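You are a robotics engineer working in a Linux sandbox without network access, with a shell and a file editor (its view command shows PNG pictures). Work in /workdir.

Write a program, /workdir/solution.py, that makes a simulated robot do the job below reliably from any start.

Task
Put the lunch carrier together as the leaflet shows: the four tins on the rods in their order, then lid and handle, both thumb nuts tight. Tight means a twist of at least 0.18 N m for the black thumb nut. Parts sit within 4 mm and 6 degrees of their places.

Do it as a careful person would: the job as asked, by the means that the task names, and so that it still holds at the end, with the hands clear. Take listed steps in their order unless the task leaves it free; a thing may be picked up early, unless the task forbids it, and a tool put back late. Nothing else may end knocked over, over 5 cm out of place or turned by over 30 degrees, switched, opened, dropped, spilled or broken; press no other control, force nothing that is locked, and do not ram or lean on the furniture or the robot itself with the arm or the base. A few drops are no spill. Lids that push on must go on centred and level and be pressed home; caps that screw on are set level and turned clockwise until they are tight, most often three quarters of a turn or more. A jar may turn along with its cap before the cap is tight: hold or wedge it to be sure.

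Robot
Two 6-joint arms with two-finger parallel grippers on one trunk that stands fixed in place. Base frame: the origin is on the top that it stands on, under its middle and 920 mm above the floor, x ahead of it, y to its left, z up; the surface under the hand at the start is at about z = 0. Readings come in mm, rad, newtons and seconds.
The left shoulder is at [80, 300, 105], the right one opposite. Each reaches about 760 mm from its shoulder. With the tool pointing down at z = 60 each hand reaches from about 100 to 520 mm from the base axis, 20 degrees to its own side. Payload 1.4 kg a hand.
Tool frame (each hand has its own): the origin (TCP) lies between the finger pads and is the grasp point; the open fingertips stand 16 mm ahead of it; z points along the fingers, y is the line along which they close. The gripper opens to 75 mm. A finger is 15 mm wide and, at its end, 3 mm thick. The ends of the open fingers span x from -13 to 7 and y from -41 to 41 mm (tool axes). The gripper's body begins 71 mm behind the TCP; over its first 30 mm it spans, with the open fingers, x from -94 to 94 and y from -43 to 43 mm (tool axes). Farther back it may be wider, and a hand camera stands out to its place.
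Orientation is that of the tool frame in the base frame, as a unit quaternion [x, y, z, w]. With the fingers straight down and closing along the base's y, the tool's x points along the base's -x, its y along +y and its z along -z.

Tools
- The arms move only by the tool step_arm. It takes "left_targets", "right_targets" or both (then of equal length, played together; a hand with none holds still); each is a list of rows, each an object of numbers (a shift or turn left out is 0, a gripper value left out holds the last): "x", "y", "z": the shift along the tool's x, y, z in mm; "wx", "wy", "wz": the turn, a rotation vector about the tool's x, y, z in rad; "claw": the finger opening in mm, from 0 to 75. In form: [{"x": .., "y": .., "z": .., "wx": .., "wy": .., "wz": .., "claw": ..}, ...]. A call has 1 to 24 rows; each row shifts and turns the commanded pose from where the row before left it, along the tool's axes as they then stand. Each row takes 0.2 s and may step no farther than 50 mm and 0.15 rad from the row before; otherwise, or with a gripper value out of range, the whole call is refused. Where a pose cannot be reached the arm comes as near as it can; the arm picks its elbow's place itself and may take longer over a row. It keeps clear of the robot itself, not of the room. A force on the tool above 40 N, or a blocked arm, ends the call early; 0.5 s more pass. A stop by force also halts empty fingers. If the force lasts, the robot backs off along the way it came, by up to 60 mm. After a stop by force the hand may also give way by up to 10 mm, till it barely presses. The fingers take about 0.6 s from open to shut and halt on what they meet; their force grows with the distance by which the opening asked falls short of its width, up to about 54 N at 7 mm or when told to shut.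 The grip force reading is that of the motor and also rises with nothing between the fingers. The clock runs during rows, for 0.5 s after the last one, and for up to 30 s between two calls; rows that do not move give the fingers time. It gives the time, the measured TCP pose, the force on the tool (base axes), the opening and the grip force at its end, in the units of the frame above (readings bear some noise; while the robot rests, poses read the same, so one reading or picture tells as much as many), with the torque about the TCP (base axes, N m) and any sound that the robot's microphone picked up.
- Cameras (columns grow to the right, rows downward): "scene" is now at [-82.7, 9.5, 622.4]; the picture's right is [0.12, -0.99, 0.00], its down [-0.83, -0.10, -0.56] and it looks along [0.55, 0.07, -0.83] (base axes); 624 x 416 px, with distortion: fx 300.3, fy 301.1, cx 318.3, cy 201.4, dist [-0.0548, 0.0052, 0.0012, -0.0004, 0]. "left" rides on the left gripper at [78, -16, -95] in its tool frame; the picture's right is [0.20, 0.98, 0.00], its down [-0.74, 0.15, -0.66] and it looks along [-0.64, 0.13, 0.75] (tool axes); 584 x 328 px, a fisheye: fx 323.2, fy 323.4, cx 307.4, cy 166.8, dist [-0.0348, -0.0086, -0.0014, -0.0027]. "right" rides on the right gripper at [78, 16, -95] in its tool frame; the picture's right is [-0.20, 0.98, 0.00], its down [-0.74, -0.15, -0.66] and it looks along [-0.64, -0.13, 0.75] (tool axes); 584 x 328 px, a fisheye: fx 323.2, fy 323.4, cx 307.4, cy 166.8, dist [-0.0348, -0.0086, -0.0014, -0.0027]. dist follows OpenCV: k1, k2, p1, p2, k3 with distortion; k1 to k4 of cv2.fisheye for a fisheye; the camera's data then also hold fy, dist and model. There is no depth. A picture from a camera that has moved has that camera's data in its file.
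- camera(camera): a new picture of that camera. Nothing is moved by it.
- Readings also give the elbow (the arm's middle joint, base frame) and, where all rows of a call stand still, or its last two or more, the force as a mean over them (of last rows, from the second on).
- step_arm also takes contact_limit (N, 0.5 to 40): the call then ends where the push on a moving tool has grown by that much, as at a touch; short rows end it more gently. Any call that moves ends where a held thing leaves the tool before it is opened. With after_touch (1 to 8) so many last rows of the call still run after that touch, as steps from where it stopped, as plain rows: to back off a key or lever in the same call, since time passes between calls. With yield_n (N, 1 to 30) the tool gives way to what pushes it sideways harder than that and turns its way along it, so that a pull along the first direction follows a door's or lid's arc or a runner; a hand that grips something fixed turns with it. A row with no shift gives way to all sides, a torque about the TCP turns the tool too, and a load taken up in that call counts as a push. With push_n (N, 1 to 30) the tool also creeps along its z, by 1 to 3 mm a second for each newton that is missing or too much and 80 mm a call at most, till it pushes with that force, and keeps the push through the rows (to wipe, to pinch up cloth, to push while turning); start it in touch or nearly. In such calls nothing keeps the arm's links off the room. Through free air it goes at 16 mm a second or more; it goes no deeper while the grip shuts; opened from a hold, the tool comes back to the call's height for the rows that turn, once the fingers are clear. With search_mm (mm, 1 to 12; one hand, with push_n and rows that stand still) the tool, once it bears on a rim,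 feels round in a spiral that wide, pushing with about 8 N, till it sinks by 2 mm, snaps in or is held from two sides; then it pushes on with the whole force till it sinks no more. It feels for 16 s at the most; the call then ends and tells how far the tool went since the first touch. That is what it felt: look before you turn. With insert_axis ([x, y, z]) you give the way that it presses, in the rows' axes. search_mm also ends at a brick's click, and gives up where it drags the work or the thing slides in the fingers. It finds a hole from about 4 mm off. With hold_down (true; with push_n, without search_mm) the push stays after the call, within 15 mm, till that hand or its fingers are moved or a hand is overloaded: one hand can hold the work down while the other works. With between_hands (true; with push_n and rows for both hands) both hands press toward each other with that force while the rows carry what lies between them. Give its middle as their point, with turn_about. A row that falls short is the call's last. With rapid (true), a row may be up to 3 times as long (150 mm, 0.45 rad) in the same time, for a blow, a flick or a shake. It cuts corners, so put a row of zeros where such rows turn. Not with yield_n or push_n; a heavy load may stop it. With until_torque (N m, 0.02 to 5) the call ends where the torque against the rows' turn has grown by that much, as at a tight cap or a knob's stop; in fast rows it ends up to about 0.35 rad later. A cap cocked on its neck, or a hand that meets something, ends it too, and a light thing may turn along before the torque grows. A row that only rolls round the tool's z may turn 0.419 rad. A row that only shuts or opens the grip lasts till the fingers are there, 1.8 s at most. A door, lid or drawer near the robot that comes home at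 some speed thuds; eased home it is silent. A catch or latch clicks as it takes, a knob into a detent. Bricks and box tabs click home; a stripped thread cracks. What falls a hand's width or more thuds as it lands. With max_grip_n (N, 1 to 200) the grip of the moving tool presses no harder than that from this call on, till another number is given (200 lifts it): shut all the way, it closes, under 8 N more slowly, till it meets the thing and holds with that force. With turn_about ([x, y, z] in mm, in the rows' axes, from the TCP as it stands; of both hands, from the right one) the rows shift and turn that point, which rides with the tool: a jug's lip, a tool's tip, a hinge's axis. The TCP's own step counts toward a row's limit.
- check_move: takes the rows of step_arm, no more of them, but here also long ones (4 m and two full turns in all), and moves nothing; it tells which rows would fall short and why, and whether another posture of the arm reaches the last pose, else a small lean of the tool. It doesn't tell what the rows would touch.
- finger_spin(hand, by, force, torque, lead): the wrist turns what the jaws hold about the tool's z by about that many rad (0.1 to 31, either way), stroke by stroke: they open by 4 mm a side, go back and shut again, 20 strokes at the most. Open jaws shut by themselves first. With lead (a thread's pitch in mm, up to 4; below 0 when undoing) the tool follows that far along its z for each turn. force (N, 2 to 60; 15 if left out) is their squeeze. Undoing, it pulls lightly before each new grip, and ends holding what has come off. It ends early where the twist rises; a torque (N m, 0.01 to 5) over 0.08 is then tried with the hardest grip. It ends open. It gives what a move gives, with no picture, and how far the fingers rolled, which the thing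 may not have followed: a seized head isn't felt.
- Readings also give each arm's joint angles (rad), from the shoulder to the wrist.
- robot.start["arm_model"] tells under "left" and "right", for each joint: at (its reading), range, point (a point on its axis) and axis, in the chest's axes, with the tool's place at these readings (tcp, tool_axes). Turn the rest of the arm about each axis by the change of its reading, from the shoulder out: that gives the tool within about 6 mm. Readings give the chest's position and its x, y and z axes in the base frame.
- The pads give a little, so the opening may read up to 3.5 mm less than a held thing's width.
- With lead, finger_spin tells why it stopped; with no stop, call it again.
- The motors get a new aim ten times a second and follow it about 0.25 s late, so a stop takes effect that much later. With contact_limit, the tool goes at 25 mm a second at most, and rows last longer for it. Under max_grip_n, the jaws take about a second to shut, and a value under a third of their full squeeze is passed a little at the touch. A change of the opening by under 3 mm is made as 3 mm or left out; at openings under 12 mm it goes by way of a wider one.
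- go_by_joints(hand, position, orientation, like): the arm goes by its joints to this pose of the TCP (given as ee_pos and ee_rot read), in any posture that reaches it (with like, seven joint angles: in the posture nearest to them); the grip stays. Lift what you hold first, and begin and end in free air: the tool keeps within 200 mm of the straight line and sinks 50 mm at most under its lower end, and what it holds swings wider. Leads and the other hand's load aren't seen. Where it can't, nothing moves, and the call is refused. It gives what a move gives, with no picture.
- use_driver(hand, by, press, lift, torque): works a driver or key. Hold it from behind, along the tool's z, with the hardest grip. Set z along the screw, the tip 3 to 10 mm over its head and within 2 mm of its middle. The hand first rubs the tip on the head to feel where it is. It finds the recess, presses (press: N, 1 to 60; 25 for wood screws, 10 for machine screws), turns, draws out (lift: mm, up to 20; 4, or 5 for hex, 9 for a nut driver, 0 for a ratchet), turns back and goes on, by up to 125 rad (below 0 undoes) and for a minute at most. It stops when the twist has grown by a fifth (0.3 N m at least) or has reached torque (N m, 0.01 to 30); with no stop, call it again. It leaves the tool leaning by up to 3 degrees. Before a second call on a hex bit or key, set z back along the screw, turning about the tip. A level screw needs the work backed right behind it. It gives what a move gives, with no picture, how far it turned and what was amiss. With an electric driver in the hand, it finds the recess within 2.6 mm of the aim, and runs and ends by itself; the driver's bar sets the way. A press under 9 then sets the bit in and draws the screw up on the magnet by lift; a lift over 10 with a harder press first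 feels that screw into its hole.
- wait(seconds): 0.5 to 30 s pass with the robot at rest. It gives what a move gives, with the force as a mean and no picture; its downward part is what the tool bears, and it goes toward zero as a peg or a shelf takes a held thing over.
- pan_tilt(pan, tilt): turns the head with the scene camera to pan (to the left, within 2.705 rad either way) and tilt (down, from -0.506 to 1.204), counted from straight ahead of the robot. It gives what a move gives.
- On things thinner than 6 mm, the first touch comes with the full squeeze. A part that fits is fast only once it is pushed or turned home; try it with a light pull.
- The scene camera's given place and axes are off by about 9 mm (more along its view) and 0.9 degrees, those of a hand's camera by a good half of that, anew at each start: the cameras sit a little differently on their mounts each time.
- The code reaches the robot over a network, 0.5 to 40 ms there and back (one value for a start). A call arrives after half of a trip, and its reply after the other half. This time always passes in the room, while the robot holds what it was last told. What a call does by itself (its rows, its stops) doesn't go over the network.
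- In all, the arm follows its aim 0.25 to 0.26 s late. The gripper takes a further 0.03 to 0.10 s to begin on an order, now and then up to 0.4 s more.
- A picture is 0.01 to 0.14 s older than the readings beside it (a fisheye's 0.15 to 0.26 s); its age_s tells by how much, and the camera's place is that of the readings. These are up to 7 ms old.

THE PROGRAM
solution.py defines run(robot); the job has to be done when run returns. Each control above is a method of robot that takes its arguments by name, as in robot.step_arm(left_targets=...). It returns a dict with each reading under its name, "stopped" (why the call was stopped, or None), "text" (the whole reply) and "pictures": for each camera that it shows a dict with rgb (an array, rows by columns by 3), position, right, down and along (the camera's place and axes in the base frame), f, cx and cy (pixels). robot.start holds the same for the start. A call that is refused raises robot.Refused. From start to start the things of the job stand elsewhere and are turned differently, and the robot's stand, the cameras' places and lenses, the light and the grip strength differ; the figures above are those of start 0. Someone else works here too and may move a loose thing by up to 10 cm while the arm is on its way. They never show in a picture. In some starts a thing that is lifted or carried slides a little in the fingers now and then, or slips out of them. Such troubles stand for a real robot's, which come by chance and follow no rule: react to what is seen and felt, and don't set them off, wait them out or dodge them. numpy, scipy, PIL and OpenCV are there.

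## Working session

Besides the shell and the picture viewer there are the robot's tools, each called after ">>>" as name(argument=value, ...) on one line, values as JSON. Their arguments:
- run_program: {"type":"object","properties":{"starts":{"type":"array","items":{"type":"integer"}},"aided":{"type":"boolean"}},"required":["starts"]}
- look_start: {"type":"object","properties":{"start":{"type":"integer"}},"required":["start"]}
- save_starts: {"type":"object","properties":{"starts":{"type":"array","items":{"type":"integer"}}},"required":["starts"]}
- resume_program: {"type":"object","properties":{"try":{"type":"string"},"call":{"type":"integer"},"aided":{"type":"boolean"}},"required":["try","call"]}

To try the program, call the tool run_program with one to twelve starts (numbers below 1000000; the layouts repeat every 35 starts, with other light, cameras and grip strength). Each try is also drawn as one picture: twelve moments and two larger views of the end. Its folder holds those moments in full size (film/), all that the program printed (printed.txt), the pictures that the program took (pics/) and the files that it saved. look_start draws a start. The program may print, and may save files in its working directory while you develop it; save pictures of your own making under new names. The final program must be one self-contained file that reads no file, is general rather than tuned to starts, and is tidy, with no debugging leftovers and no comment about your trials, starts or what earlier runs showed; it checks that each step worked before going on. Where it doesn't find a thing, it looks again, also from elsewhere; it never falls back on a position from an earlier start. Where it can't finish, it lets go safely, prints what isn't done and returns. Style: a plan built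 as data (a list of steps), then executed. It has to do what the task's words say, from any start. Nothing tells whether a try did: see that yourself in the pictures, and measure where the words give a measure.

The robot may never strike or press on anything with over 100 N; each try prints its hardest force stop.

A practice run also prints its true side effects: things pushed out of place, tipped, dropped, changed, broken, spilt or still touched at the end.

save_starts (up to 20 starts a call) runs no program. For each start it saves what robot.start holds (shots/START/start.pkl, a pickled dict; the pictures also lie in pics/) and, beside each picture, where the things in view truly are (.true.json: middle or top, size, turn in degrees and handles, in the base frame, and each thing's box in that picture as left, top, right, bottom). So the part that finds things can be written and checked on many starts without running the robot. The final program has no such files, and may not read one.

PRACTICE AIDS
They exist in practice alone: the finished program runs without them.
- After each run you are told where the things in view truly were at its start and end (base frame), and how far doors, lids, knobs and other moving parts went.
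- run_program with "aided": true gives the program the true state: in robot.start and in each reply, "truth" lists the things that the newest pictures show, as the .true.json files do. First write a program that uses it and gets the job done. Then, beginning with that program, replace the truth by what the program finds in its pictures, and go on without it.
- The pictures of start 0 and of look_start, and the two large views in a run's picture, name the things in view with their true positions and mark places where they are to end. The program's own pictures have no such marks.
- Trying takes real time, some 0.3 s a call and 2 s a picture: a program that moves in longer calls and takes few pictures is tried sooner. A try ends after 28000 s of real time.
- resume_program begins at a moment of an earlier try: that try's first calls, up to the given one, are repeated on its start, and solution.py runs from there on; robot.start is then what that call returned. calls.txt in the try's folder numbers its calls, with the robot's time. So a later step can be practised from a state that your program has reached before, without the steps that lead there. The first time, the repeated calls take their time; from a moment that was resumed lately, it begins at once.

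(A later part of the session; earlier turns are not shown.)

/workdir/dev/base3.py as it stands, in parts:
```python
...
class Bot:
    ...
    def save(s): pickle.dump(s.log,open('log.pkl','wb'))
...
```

>>> run_program(starts=[1271,1313,1347,1388,1422,1458,1499,1533,1576,1604,1647], aided=false)

```text
start 1271: the program ran to its end; ended at 2177 s after 1024 calls; force stops 0; side effects: none; picture: runs/040_start1271/film.png
truly, at the start (base frame, mm): lunch carrier frame middle [396.0, 92.0, 111.0], turned -92.0 degrees; blue bean tin middle [519.0, 479.0, 30.0], turned -81.0 degrees; white rice tin middle [235.0, -253.0, 30.0], turned -95.0 degrees; red stew tin middle [304.0, 451.0, 30.0], turned -85.0 degrees; green salad tin middle [428.0, 336.0, 30.0], turned -83.0 degrees; lunch carrier lid middle [415.0, -258.0, 20.0], turned -89.0 degrees; carrying handle middle [406.0, -93.0, 36.0], turned -2.0 degrees; black thumb nut middle [266.0, -75.0, 13.0], turned 88.0 degrees; black thumb nut middle [214.0, -132.0, 13.0], turned 88.0 degrees; food tin tray middle [420.0, 401.0, 7.0], turned -83.0 degrees; carrier parts tray middle [337.0, -196.0, 7.0], turned -92.0 degrees; leaflet middle [673.0, -115.0, 133.0], turned -90.0 degrees
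truly, at the end (base frame, mm): lunch carrier frame middle [394.0, 99.0, 111.0], turned -94.0 degrees; blue bean tin middle [395.0, 99.0, 32.0], turned -94.0 degrees; white rice tin middle [396.0, 98.0, 79.0], turned -94.0 degrees; red stew tin middle [395.0, 99.0, 126.0], turned -94.0 degrees; green salad tin middle [395.0, 100.0, 173.0], turned -94.0 degrees; lunch carrier lid middle [395.0, 100.0, 209.0], turned 86.0 degrees; carrying handle middle [395.0, 99.0, 239.0], turned -94.0 degrees; black thumb nut middle [401.0, 179.0, 222.0], turned -4.0 degrees; black thumb nut middle [388.0, 20.0, 222.0], turned -122.0 degrees; food tin tray middle [420.0, 401.0, 7.0], turned -83.0 degrees; carrier parts tray middle [337.0, -196.0, 7.0], turned -92.0 degrees
Done: find the parts
Done: stand the frame within reach of both hands
Done: put the blue tin on the rods
Done: put the white tin on the rods
Done: put the red tin on the rods
Done: put the green tin on the rods
Could not put the lid on the rods: the lid is not where it was
Done: put the lid on the rods
Done: put the handle on the rods
Done: start the left nut
Done: start the right nut
Done: tighten both nuts
Done: take the hands clear

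start 1313: the program ran to its end; ended at 1962 s after 957 calls; force stops 0; side effects: none; picture: runs/040_start1313/film.png
truly, at the start (base frame, mm): lunch carrier frame middle [295.0, 42.0, 111.0], turned 90.0 degrees; blue bean tin middle [465.0, 474.0, 30.0], turned -76.0 degrees; white rice tin middle [269.0, -318.0, 30.0], turned -93.0 degrees; red stew tin middle [254.0, 427.0, 30.0], turned -80.0 degrees; green salad tin middle [387.0, 324.0, 30.0], turned -78.0 degrees; lunch carrier lid middle [449.0, -318.0, 20.0], turned -87.0 degrees; carrying handle middle [434.0, -153.0, 36.0], turned 0.0 degrees; black thumb nut middle [294.0, -140.0, 13.0], turned 90.0 degrees; black thumb nut middle [244.0, -198.0, 13.0], turned 90.0 degrees; carrier parts tray middle [369.0, -258.0, 7.0], turned -90.0 degrees; food tin tray middle [373.0, 387.0, 7.0], turned -78.0 degrees; leaflet middle [737.0, -227.0, 133.0], turned -96.0 degrees
truly, at the end (base frame, mm): lunch carrier frame middle [303.0, 48.0, 111.0], turned 79.0 degrees; blue bean tin middle [304.0, 47.0, 32.0], turned -101.0 degrees; white rice tin middle [304.0, 48.0, 79.0], turned -101.0 degrees; red stew tin middle [303.0, 48.0, 126.0], turned 79.0 degrees; green salad tin middle [303.0, 49.0, 173.0], turned -101.0 degrees; lunch carrier lid middle [303.0, 49.0, 209.0], turned -101.0 degrees; carrying handle middle [304.0, 46.0, 239.0], turned 79.0 degrees; black thumb nut middle [319.0, 126.0, 222.0], turned -68.0 degrees; black thumb nut middle [288.0, -31.0, 222.0], turned 7.0 degrees; food tin tray middle [373.0, 387.0, 7.0], turned -78.0 degrees; carrier parts tray middle [369.0, -258.0, 7.0], turned -90.0 degrees
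Done: find the parts
Done: stand the frame within reach of both hands
Done: put the blue tin on the rods
Done: put the white tin on the rods
Done: put the red tin on the rods
Done: put the green tin on the rods
Done: put the lid on the rods
Done: put the handle on the rods
Done: start the left nut
Done: start the right nut
Done: tighten both nuts
Done: take the hands clear

start 1347: the program ran to its end; ended at 3020 s after 1390 calls; force stops 0; side effects: none; picture: runs/040_start1347/film.png
truly, at the start (base frame, mm): lunch carrier frame middle [413.0, 123.0, 111.0], turned -9.0 degrees; blue bean tin middle [474.0, 491.0, 30.0], turned -95.0 degrees; white rice tin middle [260.0, -220.0, 30.0], turned -91.0 degrees; red stew tin middle [259.0, 515.0, 30.0], turned -98.0 degrees; green salad tin middle [352.0, 374.0, 30.0], turned -96.0 degrees; lunch carrier lid middle [440.0, -216.0, 20.0], turned -86.0 degrees; carrying handle middle [421.0, -51.0, 36.0], turned 1.0 degrees; black thumb nut middle [280.0, -41.0, 13.0], turned 91.0 degrees; black thumb nut middle [232.0, -101.0, 13.0], turned 91.0 degrees; carrier parts tray middle [358.0, -158.0, 7.0], turned -89.0 degrees; food tin tray middle [359.0, 439.0, 7.0], turned -96.0 degrees; leaflet middle [692.0, -212.0, 133.0], turned -82.0 degrees
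truly, at the end (base frame, mm): lunch carrier frame middle [330.0, 169.0, 111.0], turned -99.0 degrees; blue bean tin middle [331.0, 169.0, 32.0], turned -99.0 degrees; white rice tin middle [330.0, 168.0, 79.0], turned -99.0 degrees; red stew tin middle [330.0, 169.0, 126.0], turned 82.0 degrees; green salad tin middle [329.0, 169.0, 173.0], turned -98.0 degrees; lunch carrier lid middle [330.0, 170.0, 209.0], turned 81.0 degrees; carrying handle middle [331.0, 168.0, 239.0], turned 81.0 degrees; black thumb nut middle [342.0, 248.0, 222.0], turned -103.0 degrees; black thumb nut middle [317.0, 90.0, 222.0], turned -127.0 degrees; food tin tray middle [359.0, 438.0, 7.0], turned -96.0 degrees
Done: find the parts
Done: stand the frame within reach of both hands
Done: put the blue tin on the rods
Done: put the white tin on the rods
Done: put the red tin on the rods
Could not put the green tin on the rods: the left arm stopped on its way: stopped in row 7 (left hand): the held thing left the tool; the commanded pose is now the measured one
While putting back: the fingers don't hold the green tin
Could not put the green tin on the rods: the fingers don't hold the green tin
Could not put the green tin on the rods: the green tin doesn't sit in its place
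Done: put the green tin on the rods
Done: put the lid on the rods
Done: put the handle on the rods
Done: start the left nut
Done: start the right nut
Done: tighten both nuts
Done: take the hands clear

start 1388: the program ran to its end; ended at 2053 s after 1002 calls; force stops 0; side effects: none; picture: runs/040_start1388/film.png
truly, at the start (base frame, mm): lunch carrier frame middle [438.0, 47.0, 111.0], turned 101.0 degrees; blue bean tin middle [535.0, 406.0, 30.0], turned -95.0 degrees; white rice tin middle [292.0, -376.0, 30.0], turned -75.0 degrees; red stew tin middle [320.0, 429.0, 30.0], turned -98.0 degrees; green salad tin middle [414.0, 288.0, 30.0], turned -96.0 degrees; lunch carrier lid middle [464.0, -321.0, 20.0], turned -69.0 degrees; carrying handle middle [399.0, -169.0, 36.0], turned 18.0 degrees; black thumb nut middle [262.0, -199.0, 13.0], turned 108.0 degrees; black thumb nut middle [232.0, -270.0, 13.0], turned 108.0 degrees; carrier parts tray middle [369.0, -289.0, 7.0], turned -72.0 degrees; food tin tray middle [421.0, 353.0, 7.0], turned -96.0 degrees; leaflet middle [761.0, -228.0, 133.0], turned -90.0 degrees
truly, at the end (base frame, mm): lunch carrier frame middle [439.0, 59.0, 111.0], turned 96.0 degrees; blue bean tin middle [440.0, 59.0, 32.0], turned -83.0 degrees; white rice tin middle [438.0, 59.0, 79.0], turned 97.0 degrees; red stew tin middle [439.0, 58.0, 126.0], turned -84.0 degrees; green salad tin middle [439.0, 59.0, 173.0], turned -84.0 degrees; lunch carrier lid middle [440.0, 59.0, 209.0], turned -84.0 degrees; carrying handle middle [439.0, 59.0, 239.0], turned 95.0 degrees; black thumb nut middle [430.0, 138.0, 222.0], turned 38.0 degrees; black thumb nut middle [448.0, -21.0, 222.0], turned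 -52.0 degrees; carrier parts tray middle [369.0, -289.0, 7.0], turned -72.0 degrees; food tin tray middle [421.0, 353.0, 7.0], turned -96.0 degrees
Done: find the parts
Done: stand the frame within reach of both hands
Done: put the blue tin on the rods
Done: put the white tin on the rods
Done: put the red tin on the rods
Done: put the green tin on the rods
Done: put the lid on the rods
Done: put the handle on the rods
Done: start the left nut
Done: start the right nut
Done: tighten both nuts
Done: take the hands clear

start 1422: the program ran to its end; ended at 3131 s after 1412 calls; force stops 0; side effects: none; picture: runs/040_start1422/film.png
truly, at the start (base frame, mm): lunch carrier frame middle [375.0, 124.0, 111.0], turned -1.0 degrees; blue bean tin middle [470.0, 500.0, 30.0], turned -81.0 degrees; white rice tin middle [221.0, -197.0, 30.0], turned -92.0 degrees; red stew tin middle [256.0, 471.0, 30.0], turned -84.0 degrees; green salad tin middle [381.0, 357.0, 30.0], turned -82.0 degrees; lunch carrier lid middle [401.0, -194.0, 20.0], turned -86.0 degrees; carrying handle middle [384.0, -30.0, 36.0], turned 1.0 degrees; black thumb nut middle [244.0, -18.0, 13.0], turned 91.0 degrees; black thumb nut middle [195.0, -77.0, 13.0], turned 91.0 degrees; food tin tray middle [372.0, 421.0, 7.0], turned -82.0 degrees; carrier parts tray middle [320.0, -135.0, 7.0], turned -89.0 degrees; leaflet middle [663.0, -263.0, 133.0], turned -104.0 degrees
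truly, at the end (base frame, mm): lunch carrier frame middle [358.0, 140.0, 111.0], turned 92.0 degrees; blue bean tin middle [359.0, 139.0, 32.0], turned -88.0 degrees; white rice tin middle [359.0, 139.0, 79.0], turned -88.0 degrees; red stew tin middle [359.0, 140.0, 126.0], turned -88.0 degrees; green salad tin middle [358.0, 141.0, 173.0], turned -88.0 degrees; lunch carrier lid middle [358.0, 141.0, 209.0], turned 92.0 degrees; carrying handle middle [359.0, 139.0, 239.0], turned -89.0 degrees; black thumb nut middle [355.0, 220.0, 222.0], turned -26.0 degrees; black thumb nut middle [360.0, 60.0, 222.0], turned -1.0 degrees; food tin tray middle [372.0, 421.0, 7.0], turned -82.0 degrees
Done: find the parts
Done: stand the frame within reach of both hands
Done: put the blue tin on the rods
Could not put the white tin on the rods: the left arm stopped on its way: stopped in row 10 (left hand): the held thing left the tool; the commanded pose is now the measured one
While putting back: the fingers don't hold the white tin
Not seen: second nut
Not seen: second nut
Not seen: second nut
Done: put the white tin on the rods
Done: put the red tin on the rods
Done: put the green tin on the rods
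Could not put the lid on the rods: the lid is not where it was
Done: put the lid on the rods
Done: put the handle on the rods
Done: start the left nut
Done: start the right nut
Done: tighten both nuts
Done: take the hands clear

start 1458: the program ran to its end; ended at 2322 s after 1108 calls; force stops 0; side effects: none; picture: runs/040_start1458/film.png
truly, at the start (base frame, mm): lunch carrier frame middle [438.0, 47.0, 111.0], turned 101.0 degrees; blue bean tin middle [535.0, 406.0, 30.0], turned -95.0 degrees; white rice tin middle [292.0, -376.0, 30.0], turned -75.0 degrees; red stew tin middle [320.0, 429.0, 30.0], turned -98.0 degrees; green salad tin middle [414.0, 288.0, 30.0], turned -96.0 degrees; lunch carrier lid middle [464.0, -321.0, 20.0], turned -69.0 degrees; carrying handle middle [399.0, -169.0, 36.0], turned 18.0 degrees; black thumb nut middle [262.0, -199.0, 13.0], turned 108.0 degrees; black thumb nut middle [232.0, -270.0, 13.0], turned 108.0 degrees; carrier parts tray middle [369.0, -289.0, 7.0], turned -72.0 degrees; food tin tray middle [421.0, 353.0, 7.0], turned -96.0 degrees; leaflet middle [761.0, -228.0, 133.0], turned -90.0 degrees
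truly, at the end (base frame, mm): lunch carrier frame middle [432.0, 48.0, 111.0], turned 97.0 degrees; blue bean tin middle [434.0, 47.0, 32.0], turned -83.0 degrees; white rice tin middle [432.0, 47.0, 79.0], turned 98.0 degrees; red stew tin middle [434.0, 48.0, 126.0], turned -83.0 degrees; green salad tin middle [433.0, 47.0, 173.0], turned -83.0 degrees; lunch carrier lid middle [433.0, 47.0, 209.0], turned -83.0 degrees; carrying handle middle [433.0, 49.0, 239.0], turned -83.0 degrees; black thumb nut middle [422.0, 127.0, 222.0], turned -6.0 degrees; black thumb nut middle [442.0, -32.0, 222.0], turned -44.0 degrees; carrier parts tray middle [369.0, -289.0, 7.0], turned -72.0 degrees; food tin tray middle [421.0, 353.0, 7.0], turned -96.0 degrees
Done: find the parts
Done: stand the frame within reach of both hands
Done: put the blue tin on the rods
Done: put the white tin on the rods
Done: put the red tin on the rods
Done: put the green tin on the rods
Could not put the lid on the rods: the lid doesn't go onto the rods
Done: put the lid on the rods
Could not put the handle on the rods: the right arm stopped on its way: stopped in row 12 (right hand): the held thing left the tool; the commanded pose is now the measured one
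While putting back: the fingers don't hold the handle
Done: put the handle on the rods
Done: start the left nut
Done: start the right nut
Done: tighten both nuts
Done: take the hands clear

start 1499: the program ran to its end; ended at 2249 s after 1050 calls; force stops 0; side effects: none; picture: runs/040_start1499/film.png
truly, at the start (base frame, mm): lunch carrier frame middle [352.0, 191.0, 111.0], turned -81.0 degrees; blue bean tin middle [493.0, 545.0, 30.0], turned -94.0 degrees; white rice tin middle [292.0, -205.0, 30.0], turned -82.0 degrees; red stew tin middle [278.0, 564.0, 30.0], turned -97.0 degrees; green salad tin middle [374.0, 425.0, 30.0], turned -95.0 degrees; lunch carrier lid middle [469.0, -171.0, 20.0], turned -76.0 degrees; carrying handle middle [423.0, -12.0, 36.0], turned 11.0 degrees; black thumb nut middle [283.0, -25.0, 13.0], turned 101.0 degrees; black thumb nut middle [245.0, -91.0, 13.0], turned 101.0 degrees; carrier parts tray middle [379.0, -127.0, 7.0], turned -79.0 degrees; food tin tray middle [380.0, 489.0, 7.0], turned -95.0 degrees; leaflet middle [751.0, -125.0, 133.0], turned -93.0 degrees
truly, at the end (base frame, mm): lunch carrier frame middle [356.0, 206.0, 111.0], turned -86.0 degrees; blue bean tin middle [357.0, 205.0, 32.0], turned -86.0 degrees; white rice tin middle [357.0, 206.0, 79.0], turned -86.0 degrees; red stew tin middle [356.0, 206.0, 126.0], turned 94.0 degrees; green salad tin middle [355.0, 207.0, 173.0], turned -86.0 degrees; lunch carrier lid middle [355.0, 207.0, 209.0], turned 94.0 degrees; carrying handle middle [356.0, 205.0, 239.0], turned -87.0 degrees; black thumb nut middle [350.0, 286.0, 222.0], turned 36.0 degrees; black thumb nut middle [361.0, 126.0, 222.0], turned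 11.0 degrees; food tin tray middle [380.0, 489.0, 7.0], turned -95.0 degrees; red tape gun middle [294.0, -751.0, 29.0], turned 10.0 degrees
truly, parts that move: brown carton left top flap turns from 90 (shut) to 0 (open) degrees: 0 at the start, 0 to 0 on the way, 0 at the end
Done: find the parts
Done: stand the frame within reach of both hands
Done: put the blue tin on the rods
Could not put the white tin on the rods: the white tin is not where it was
Done: put the white tin on the rods
Done: put the red tin on the rods
Done: put the green tin on the rods
Done: put the lid on the rods
Done: put the handle on the rods
Done: start the left nut
Done: start the right nut
Done: tighten both nuts
Done: take the hands clear

start 1533: the program ran to its end; ended at 2212 s after 1069 calls; force stops 0; side effects: none; picture: runs/040_start1533/film.png
truly, at the start (base frame, mm): lunch carrier frame middle [401.0, 122.0, 111.0], turned -13.0 degrees; blue bean tin middle [452.0, 467.0, 30.0], turned -102.0 degrees; white rice tin middle [268.0, -226.0, 30.0], turned -105.0 degrees; red stew tin middle [242.0, 516.0, 30.0], turned -105.0 degrees; green salad tin middle [318.0, 364.0, 30.0], turned -103.0 degrees; lunch carrier lid middle [444.0, -265.0, 20.0], turned -99.0 degrees; carrying handle middle [465.0, -100.0, 36.0], turned -12.0 degrees; black thumb nut middle [331.0, -58.0, 13.0], turned 78.0 degrees; black thumb nut middle [270.0, -103.0, 13.0], turned 78.0 degrees; carrier parts tray middle [379.0, -189.0, 7.0], turned -102.0 degrees; food tin tray middle [332.0, 428.0, 7.0], turned -103.0 degrees; leaflet middle [745.0, -130.0, 133.0], turned -86.0 degrees
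truly, at the end (base frame, mm): lunch carrier frame middle [322.0, 115.0, 111.0], turned -69.0 degrees; blue bean tin middle [322.0, 115.0, 32.0], turned 111.0 degrees; white rice tin middle [323.0, 114.0, 79.0], turned -69.0 degrees; red stew tin middle [323.0, 114.0, 126.0], turned 111.0 degrees; green salad tin middle [322.0, 114.0, 173.0], turned -69.0 degrees; lunch carrier lid middle [321.0, 114.0, 209.0], turned -69.0 degrees; carrying handle middle [321.0, 114.0, 239.0], turned 111.0 degrees; black thumb nut middle [293.0, 189.0, 222.0], turned -133.0 degrees; black thumb nut middle [350.0, 40.0, 222.0], turned -77.0 degrees; food tin tray middle [332.0, 428.0, 7.0], turned -103.0 degrees
Done: find the parts
Done: stand the frame within reach of both hands
Done: put the blue tin on the rods
Done: put the white tin on the rods
Done: put the red tin on the rods
Done: put the green tin on the rods
Done: put the lid on the rods
Done: put the handle on the rods
Done: start the left nut
Done: start the right nut
Done: tighten both nuts
Done: take the hands clear

start 1576: the program ran to its end; ended at 2256 s after 1048 calls; force stops 0; side effects: none; picture: runs/040_start1576/film.png
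truly, at the start (base frame, mm): lunch carrier frame middle [359.0, 202.0, 111.0], turned -85.0 degrees; blue bean tin middle [523.0, 622.0, 30.0], turned -73.0 degrees; white rice tin middle [268.0, -139.0, 30.0], turned -92.0 degrees; red stew tin middle [315.0, 563.0, 30.0], turned -76.0 degrees; green salad tin middle [454.0, 467.0, 30.0], turned -74.0 degrees; lunch carrier lid middle [448.0, -138.0, 20.0], turned -87.0 degrees; carrying handle middle [432.0, 27.0, 36.0], turned 0.0 degrees; black thumb nut middle [292.0, 39.0, 13.0], turned 90.0 degrees; black thumb nut middle [242.0, -20.0, 13.0], turned 90.0 degrees; carrier parts tray middle [368.0, -79.0, 7.0], turned -90.0 degrees; food tin tray middle [437.0, 530.0, 7.0], turned -74.0 degrees; leaflet middle [731.0, -48.0, 133.0], turned -105.0 degrees
truly, at the end (base frame, mm): lunch carrier frame middle [308.0, 198.0, 111.0], turned -83.0 degrees; blue bean tin middle [308.0, 197.0, 32.0], turned -82.0 degrees; white rice tin middle [309.0, 197.0, 79.0], turned -82.0 degrees; red stew tin middle [308.0, 197.0, 126.0], turned -82.0 degrees; green salad tin middle [307.0, 198.0, 173.0], turned -82.0 degrees; lunch carrier lid middle [307.0, 198.0, 209.0], turned -82.0 degrees; carrying handle middle [310.0, 197.0, 239.0], turned -83.0 degrees; black thumb nut middle [298.0, 277.0, 222.0], turned -84.0 degrees; black thumb nut middle [319.0, 118.0, 222.0], turned -95.0 degrees; food tin tray middle [437.0, 530.0, 7.0], turned -74.0 degrees; red tape gun middle [294.0, -751.0, 29.0], turned 10.0 degrees
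truly, parts that move: brown carton left top flap turns from 90 (shut) to 0 (open) degrees: 0 at the start, 0 to 0 on the way, 0 at the end; brown carton left wall turns from 90 (shut) to 0 (open) degrees: 2 at the start, 2 to 2 on the way, 2 at the end
Done: find the parts
Done: stand the frame within reach of both hands
Done: put the blue tin on the rods
Done: put the white tin on the rods
Done: put the red tin on the rods
Done: put the green tin on the rods
Done: put the lid on the rods
Done: put the handle on the rods
Done: start the left nut
Done: start the right nut
Done: tighten both nuts
Done: take the hands clear

start 1604: the program ran to its end; ended at 2071 s after 1009 calls; force stops 0; side effects: none; picture: runs/040_start1604/film.png
truly, at the start (base frame, mm): lunch carrier frame middle [352.0, 190.0, 111.0], turned -80.0 degrees; blue bean tin middle [493.0, 545.0, 30.0], turned -94.0 degrees; white rice tin middle [292.0, -205.0, 30.0], turned -82.0 degrees; red stew tin middle [278.0, 564.0, 30.0], turned -97.0 degrees; green salad tin middle [374.0, 425.0, 30.0], turned -95.0 degrees; lunch carrier lid middle [469.0, -171.0, 20.0], turned -76.0 degrees; carrying handle middle [423.0, -12.0, 36.0], turned 11.0 degrees; black thumb nut middle [283.0, -25.0, 13.0], turned 101.0 degrees; black thumb nut middle [245.0, -91.0, 13.0], turned 101.0 degrees; carrier parts tray middle [379.0, -127.0, 7.0], turned -79.0 degrees; food tin tray middle [380.0, 489.0, 7.0], turned -95.0 degrees; leaflet middle [751.0, -125.0, 133.0], turned -93.0 degrees
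truly, at the end (base frame, mm): lunch carrier frame middle [347.0, 198.0, 111.0], turned -87.0 degrees; blue bean tin middle [348.0, 198.0, 32.0], turned -87.0 degrees; white rice tin middle [348.0, 198.0, 79.0], turned -87.0 degrees; red stew tin middle [347.0, 199.0, 126.0], turned 93.0 degrees; green salad tin middle [347.0, 199.0, 173.0], turned -87.0 degrees; lunch carrier lid middle [346.0, 199.0, 209.0], turned -87.0 degrees; carrying handle middle [347.0, 198.0, 239.0], turned -88.0 degrees; black thumb nut middle [343.0, 278.0, 222.0], turned -42.0 degrees; black thumb nut middle [351.0, 119.0, 222.0], turned -115.0 degrees; food tin tray middle [380.0, 490.0, 7.0], turned -95.0 degrees; red tape gun middle [294.0, -751.0, 29.0], turned 10.0 degrees
truly, parts that move: brown carton left top flap turns from 90 (shut) to 0 (open) degrees: 0 at the start, 0 to 0 on the way, 0 at the end
Done: find the parts
Done: stand the frame within reach of both hands
Done: put the blue tin on the rods
Done: put the white tin on the rods
Done: put the red tin on the rods
Done: put the green tin on the rods
Done: put the lid on the rods
Done: put the handle on the rods
Done: start the left nut
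Done: start the right nut
Done: tighten both nuts
Done: take the hands clear

start 1647: the program ran to its end; ended at 2120 s after 975 calls; force stops 0; side effects: none; picture: runs/040_start1647/film.png
truly, at the start (base frame, mm): lunch carrier frame middle [397.0, 87.0, 111.0], turned -90.0 degrees; blue bean tin middle [445.0, 516.0, 30.0], turned -75.0 degrees; white rice tin middle [247.0, -270.0, 30.0], turned -101.0 degrees; red stew tin middle [235.0, 465.0, 30.0], turned -78.0 degrees; green salad tin middle [371.0, 364.0, 30.0], turned -76.0 degrees; lunch carrier lid middle [425.0, -296.0, 20.0], turned -95.0 degrees; carrying handle middle [434.0, -131.0, 36.0], turned -8.0 degrees; black thumb nut middle [297.0, -97.0, 13.0], turned 82.0 degrees; black thumb nut middle [239.0, -148.0, 13.0], turned 82.0 degrees; carrier parts tray middle [354.0, -225.0, 7.0], turned -98.0 degrees; food tin tray middle [355.0, 428.0, 7.0], turned -76.0 degrees; leaflet middle [710.0, -154.0, 133.0], turned -90.0 degrees
truly, at the end (base frame, mm): lunch carrier frame middle [398.0, 85.0, 111.0], turned -95.0 degrees; blue bean tin middle [399.0, 83.0, 32.0], turned -95.0 degrees; white rice tin middle [398.0, 84.0, 79.0], turned -95.0 degrees; red stew tin middle [399.0, 84.0, 126.0], turned -95.0 degrees; green salad tin middle [398.0, 84.0, 173.0], turned -96.0 degrees; lunch carrier lid middle [398.0, 84.0, 209.0], turned 84.0 degrees; carrying handle middle [398.0, 84.0, 239.0], turned 84.0 degrees; black thumb nut middle [405.0, 164.0, 222.0], turned -55.0 degrees; black thumb nut middle [391.0, 5.0, 222.0], turned -27.0 degrees; food tin tray middle [355.0, 428.0, 7.0], turned -76.0 degrees; carrier parts tray middle [354.0, -225.0,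 7.0], turned -98.0 degrees
Done: find the parts
Done: stand the frame within reach of both hands
Done: put the blue tin on the rods
Done: put the white tin on the rods
Done: put the red tin on the rods
Done: put the green tin on the rods
Done: put the lid on the rods
Done: put the handle on the rods
Could not start the left nut: the left arm stopped on its way: out of reach
Done: start the left nut
Done: start the right nut
Done: tighten both nuts
Done: take the hands clear
```

View /workdir/runs/040_start1347/film.png

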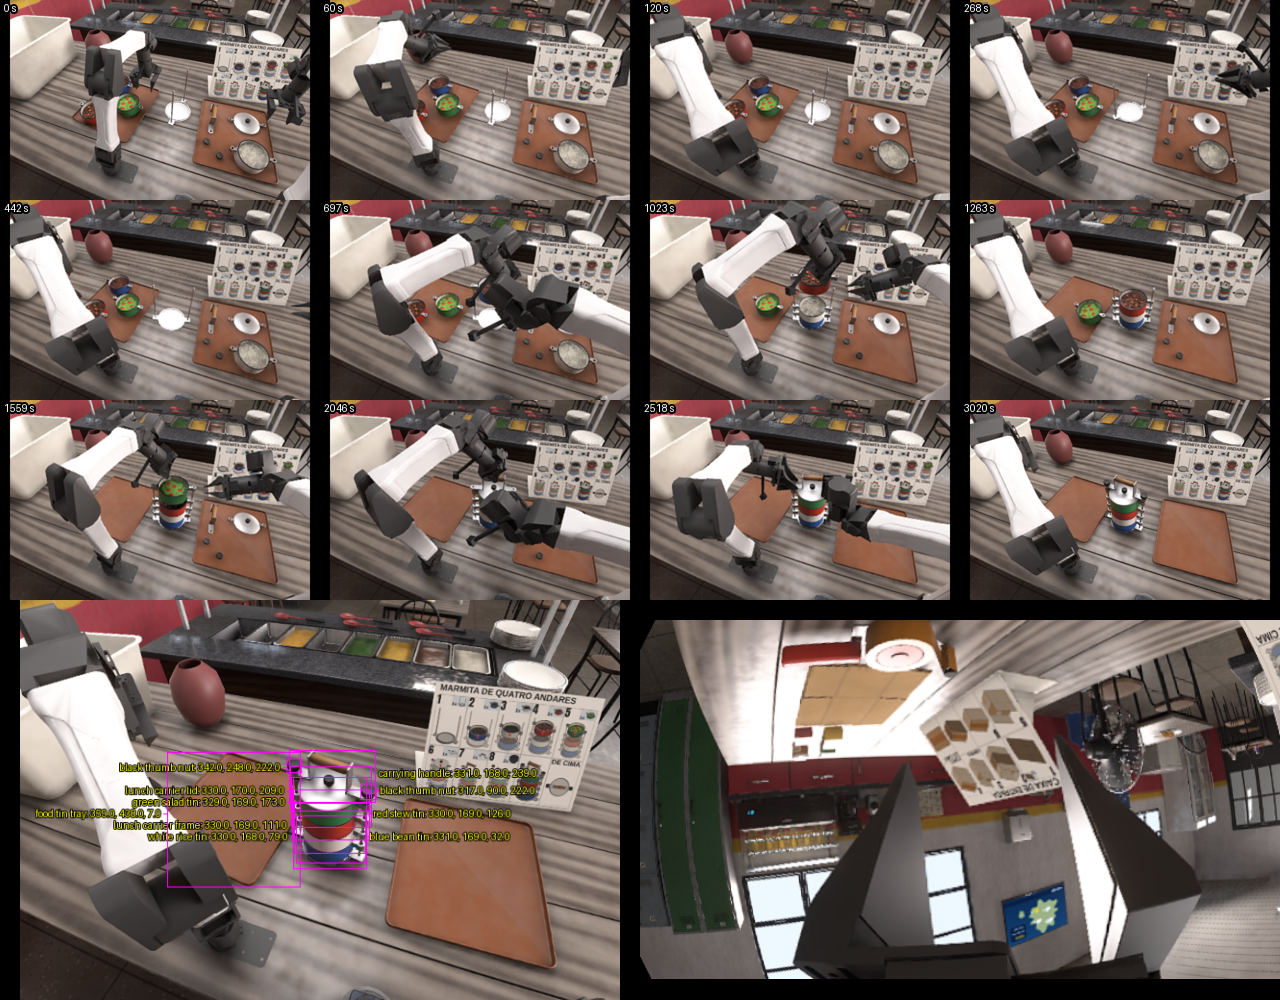

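```bash
cd /workdir; python3 - <<'E'
import glob
from PIL import Image, ImageDraw
ds=sorted(glob.glob('runs/040_start*'))
W,H=468,312
m=Image.new('RGB',(W*3,H*4))
for i,d in enumerate(ds):
    f=sorted(glob.glob(d+'/film/*.png'))[-1]
    im=Image.open(f).convert('RGB')
    w,h=im.size
    im=im.crop((int(w*.3),int(h*.15),w,int(h*.85))).resize((W,H),Image.LANCZOS)
    ImageDraw.Draw(im).text((4,4),d[9:],fill=(255,255,0))
    m.paste(im,((i%3)*W,(i//3)*H))
m.save('/tmp/ends040.png')
E
grep -n -E "^TIGHT|^STILL_TIGHT|TIGHT," solution.py; sed -n '/^def stroke/,/^def tighten_nuts/p' solution.py; tail -25 runs/040_start1647/calls.txt | cut -c1-260
```

```text
1898:TIGHT, STILL_TIGHT, TOO_HARD = 0.3, 0.22, 0.5    # N m over what a hand reads while its nut runs free
2128:        loose = stroke(cell, turners, cell.hands, STILL_TIGHT, 40 * DEG)
def stroke(cell, turners, hands, limit, longest=math.pi):
    """Grip both nuts, and turn those in these hands till they resist; returns the hands whose nuts have not."""
    regrip(cell, turners)
    going = {turner: [] for turner in turners if turner.hand in hands}
    starts = [turner.turned(turner.hand.where()) for turner in turners]
    width = min(turners[0].width, longest)
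    careful = any(turner.turns_left() < 0.8 or max(turner.hand.twists[-2:], default=0) > 0.3 for turner in going)
    count = max(4, round(width / (10 * DEG))) if careful else math.ceil(width / (55 * DEG))
    for end in np.linspace(0, width, 1 + count)[1:]:
        swing(cell, list(going), end, 10 if careful else 20, 13)
        for turner, twists in list(going.items()):
            twists.append(turner.twist())
            if twists[-1] > TOO_HARD or np.median(([0, 0] + twists)[-3:]) > limit:
                del going[turner]
                turner.pull = np.zeros(2)
                ease(cell, turner.hand)
        if not going:
            break
    for turner, start in zip(turners, starts):
        turner.follow(turner.turned(turner.hand.where()) - start)
    follow_nuts(cell, turners)
    cell.set_claw(cell.hands, GRIPS[NUT].opening)
    return [turner.hand for turner in going]


def tighten_nuts(cell):
951 2078.7 s camera
952 2078.9 s camera
953 2080.6 s step_arm
954 2083.3 s step_arm
955 2085.8 s step_arm
956 2086.6 s step_arm
957 2088.6 s step_arm
958 2090.7 s step_arm
959 2090.7 s camera
960 2091.2 s camera
961 2092.8 s step_arm
962 2095.5 s step_arm
963 2097.9 s step_arm
964 2098.6 s step_arm
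965 2099.3 s step_arm
966 2100.4 s step_arm
967 2101.2 s step_arm
968 2102.3 s step_arm
969 2104.6 s step_arm
970 2108.8 s step_arm
971 2109.6 s step_arm
972 2110.7 s step_arm
973 2113.1 s step_arm
974 2118.5 s step_arm
975 2119.8 s step_arm
```

View /tmp/ends040.png

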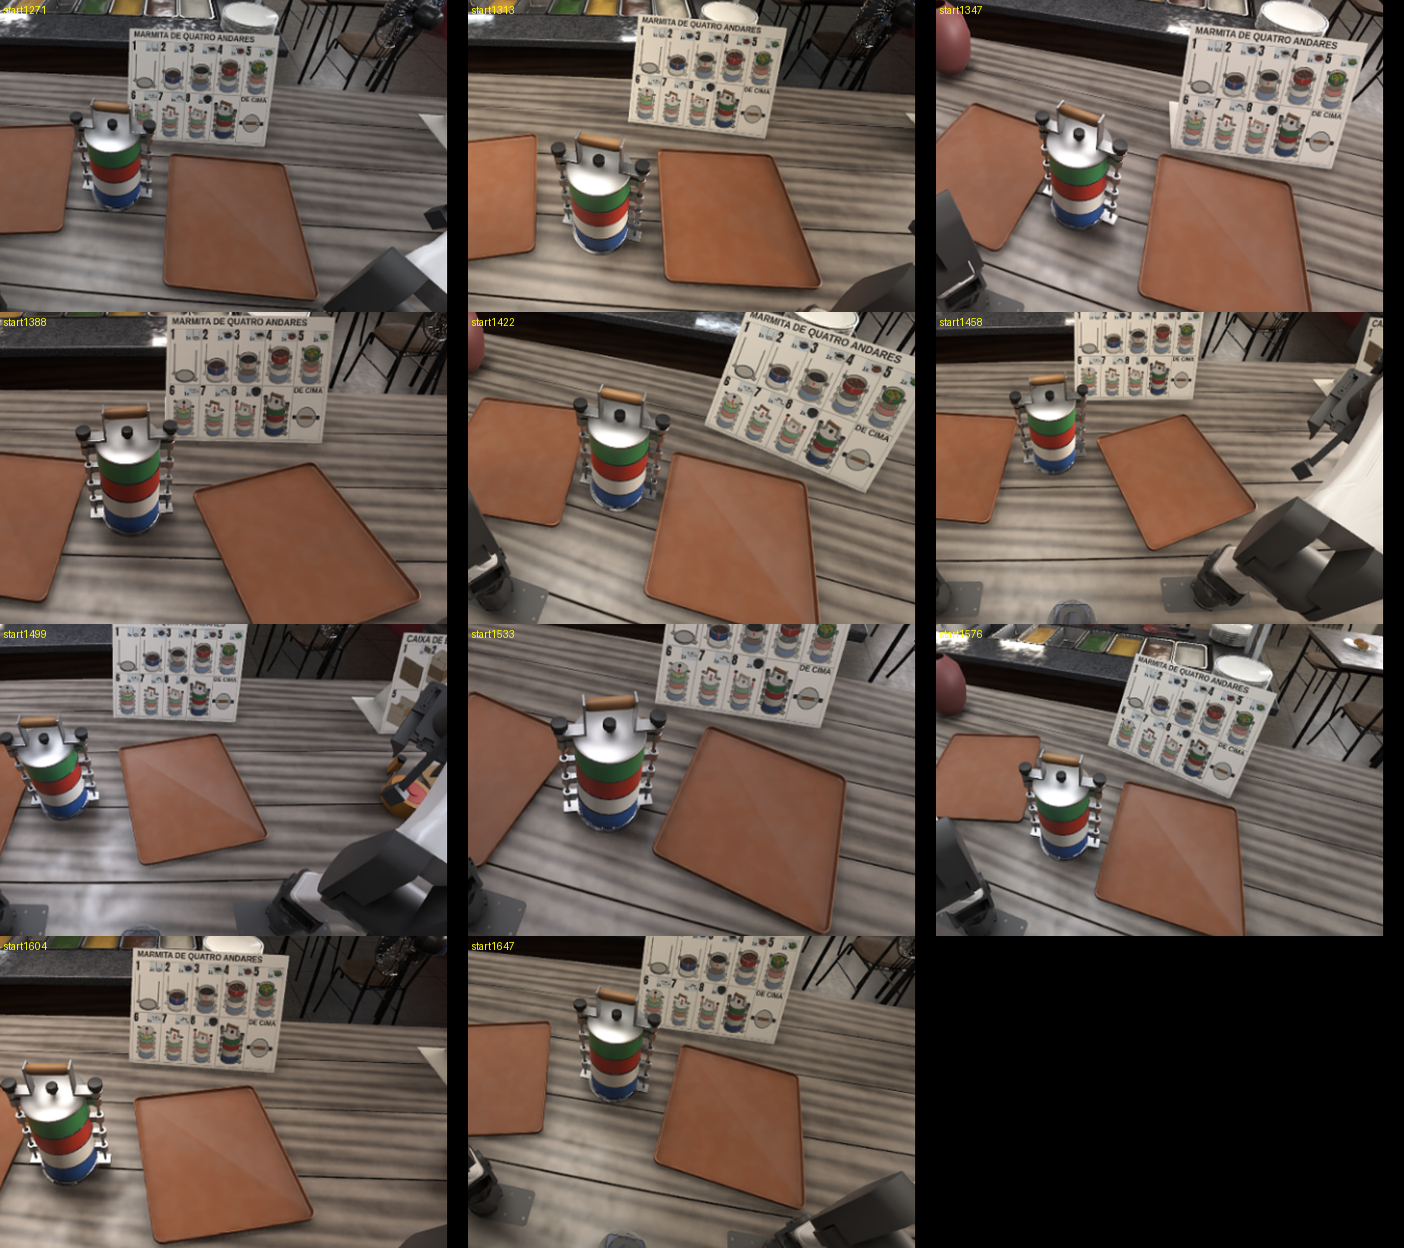

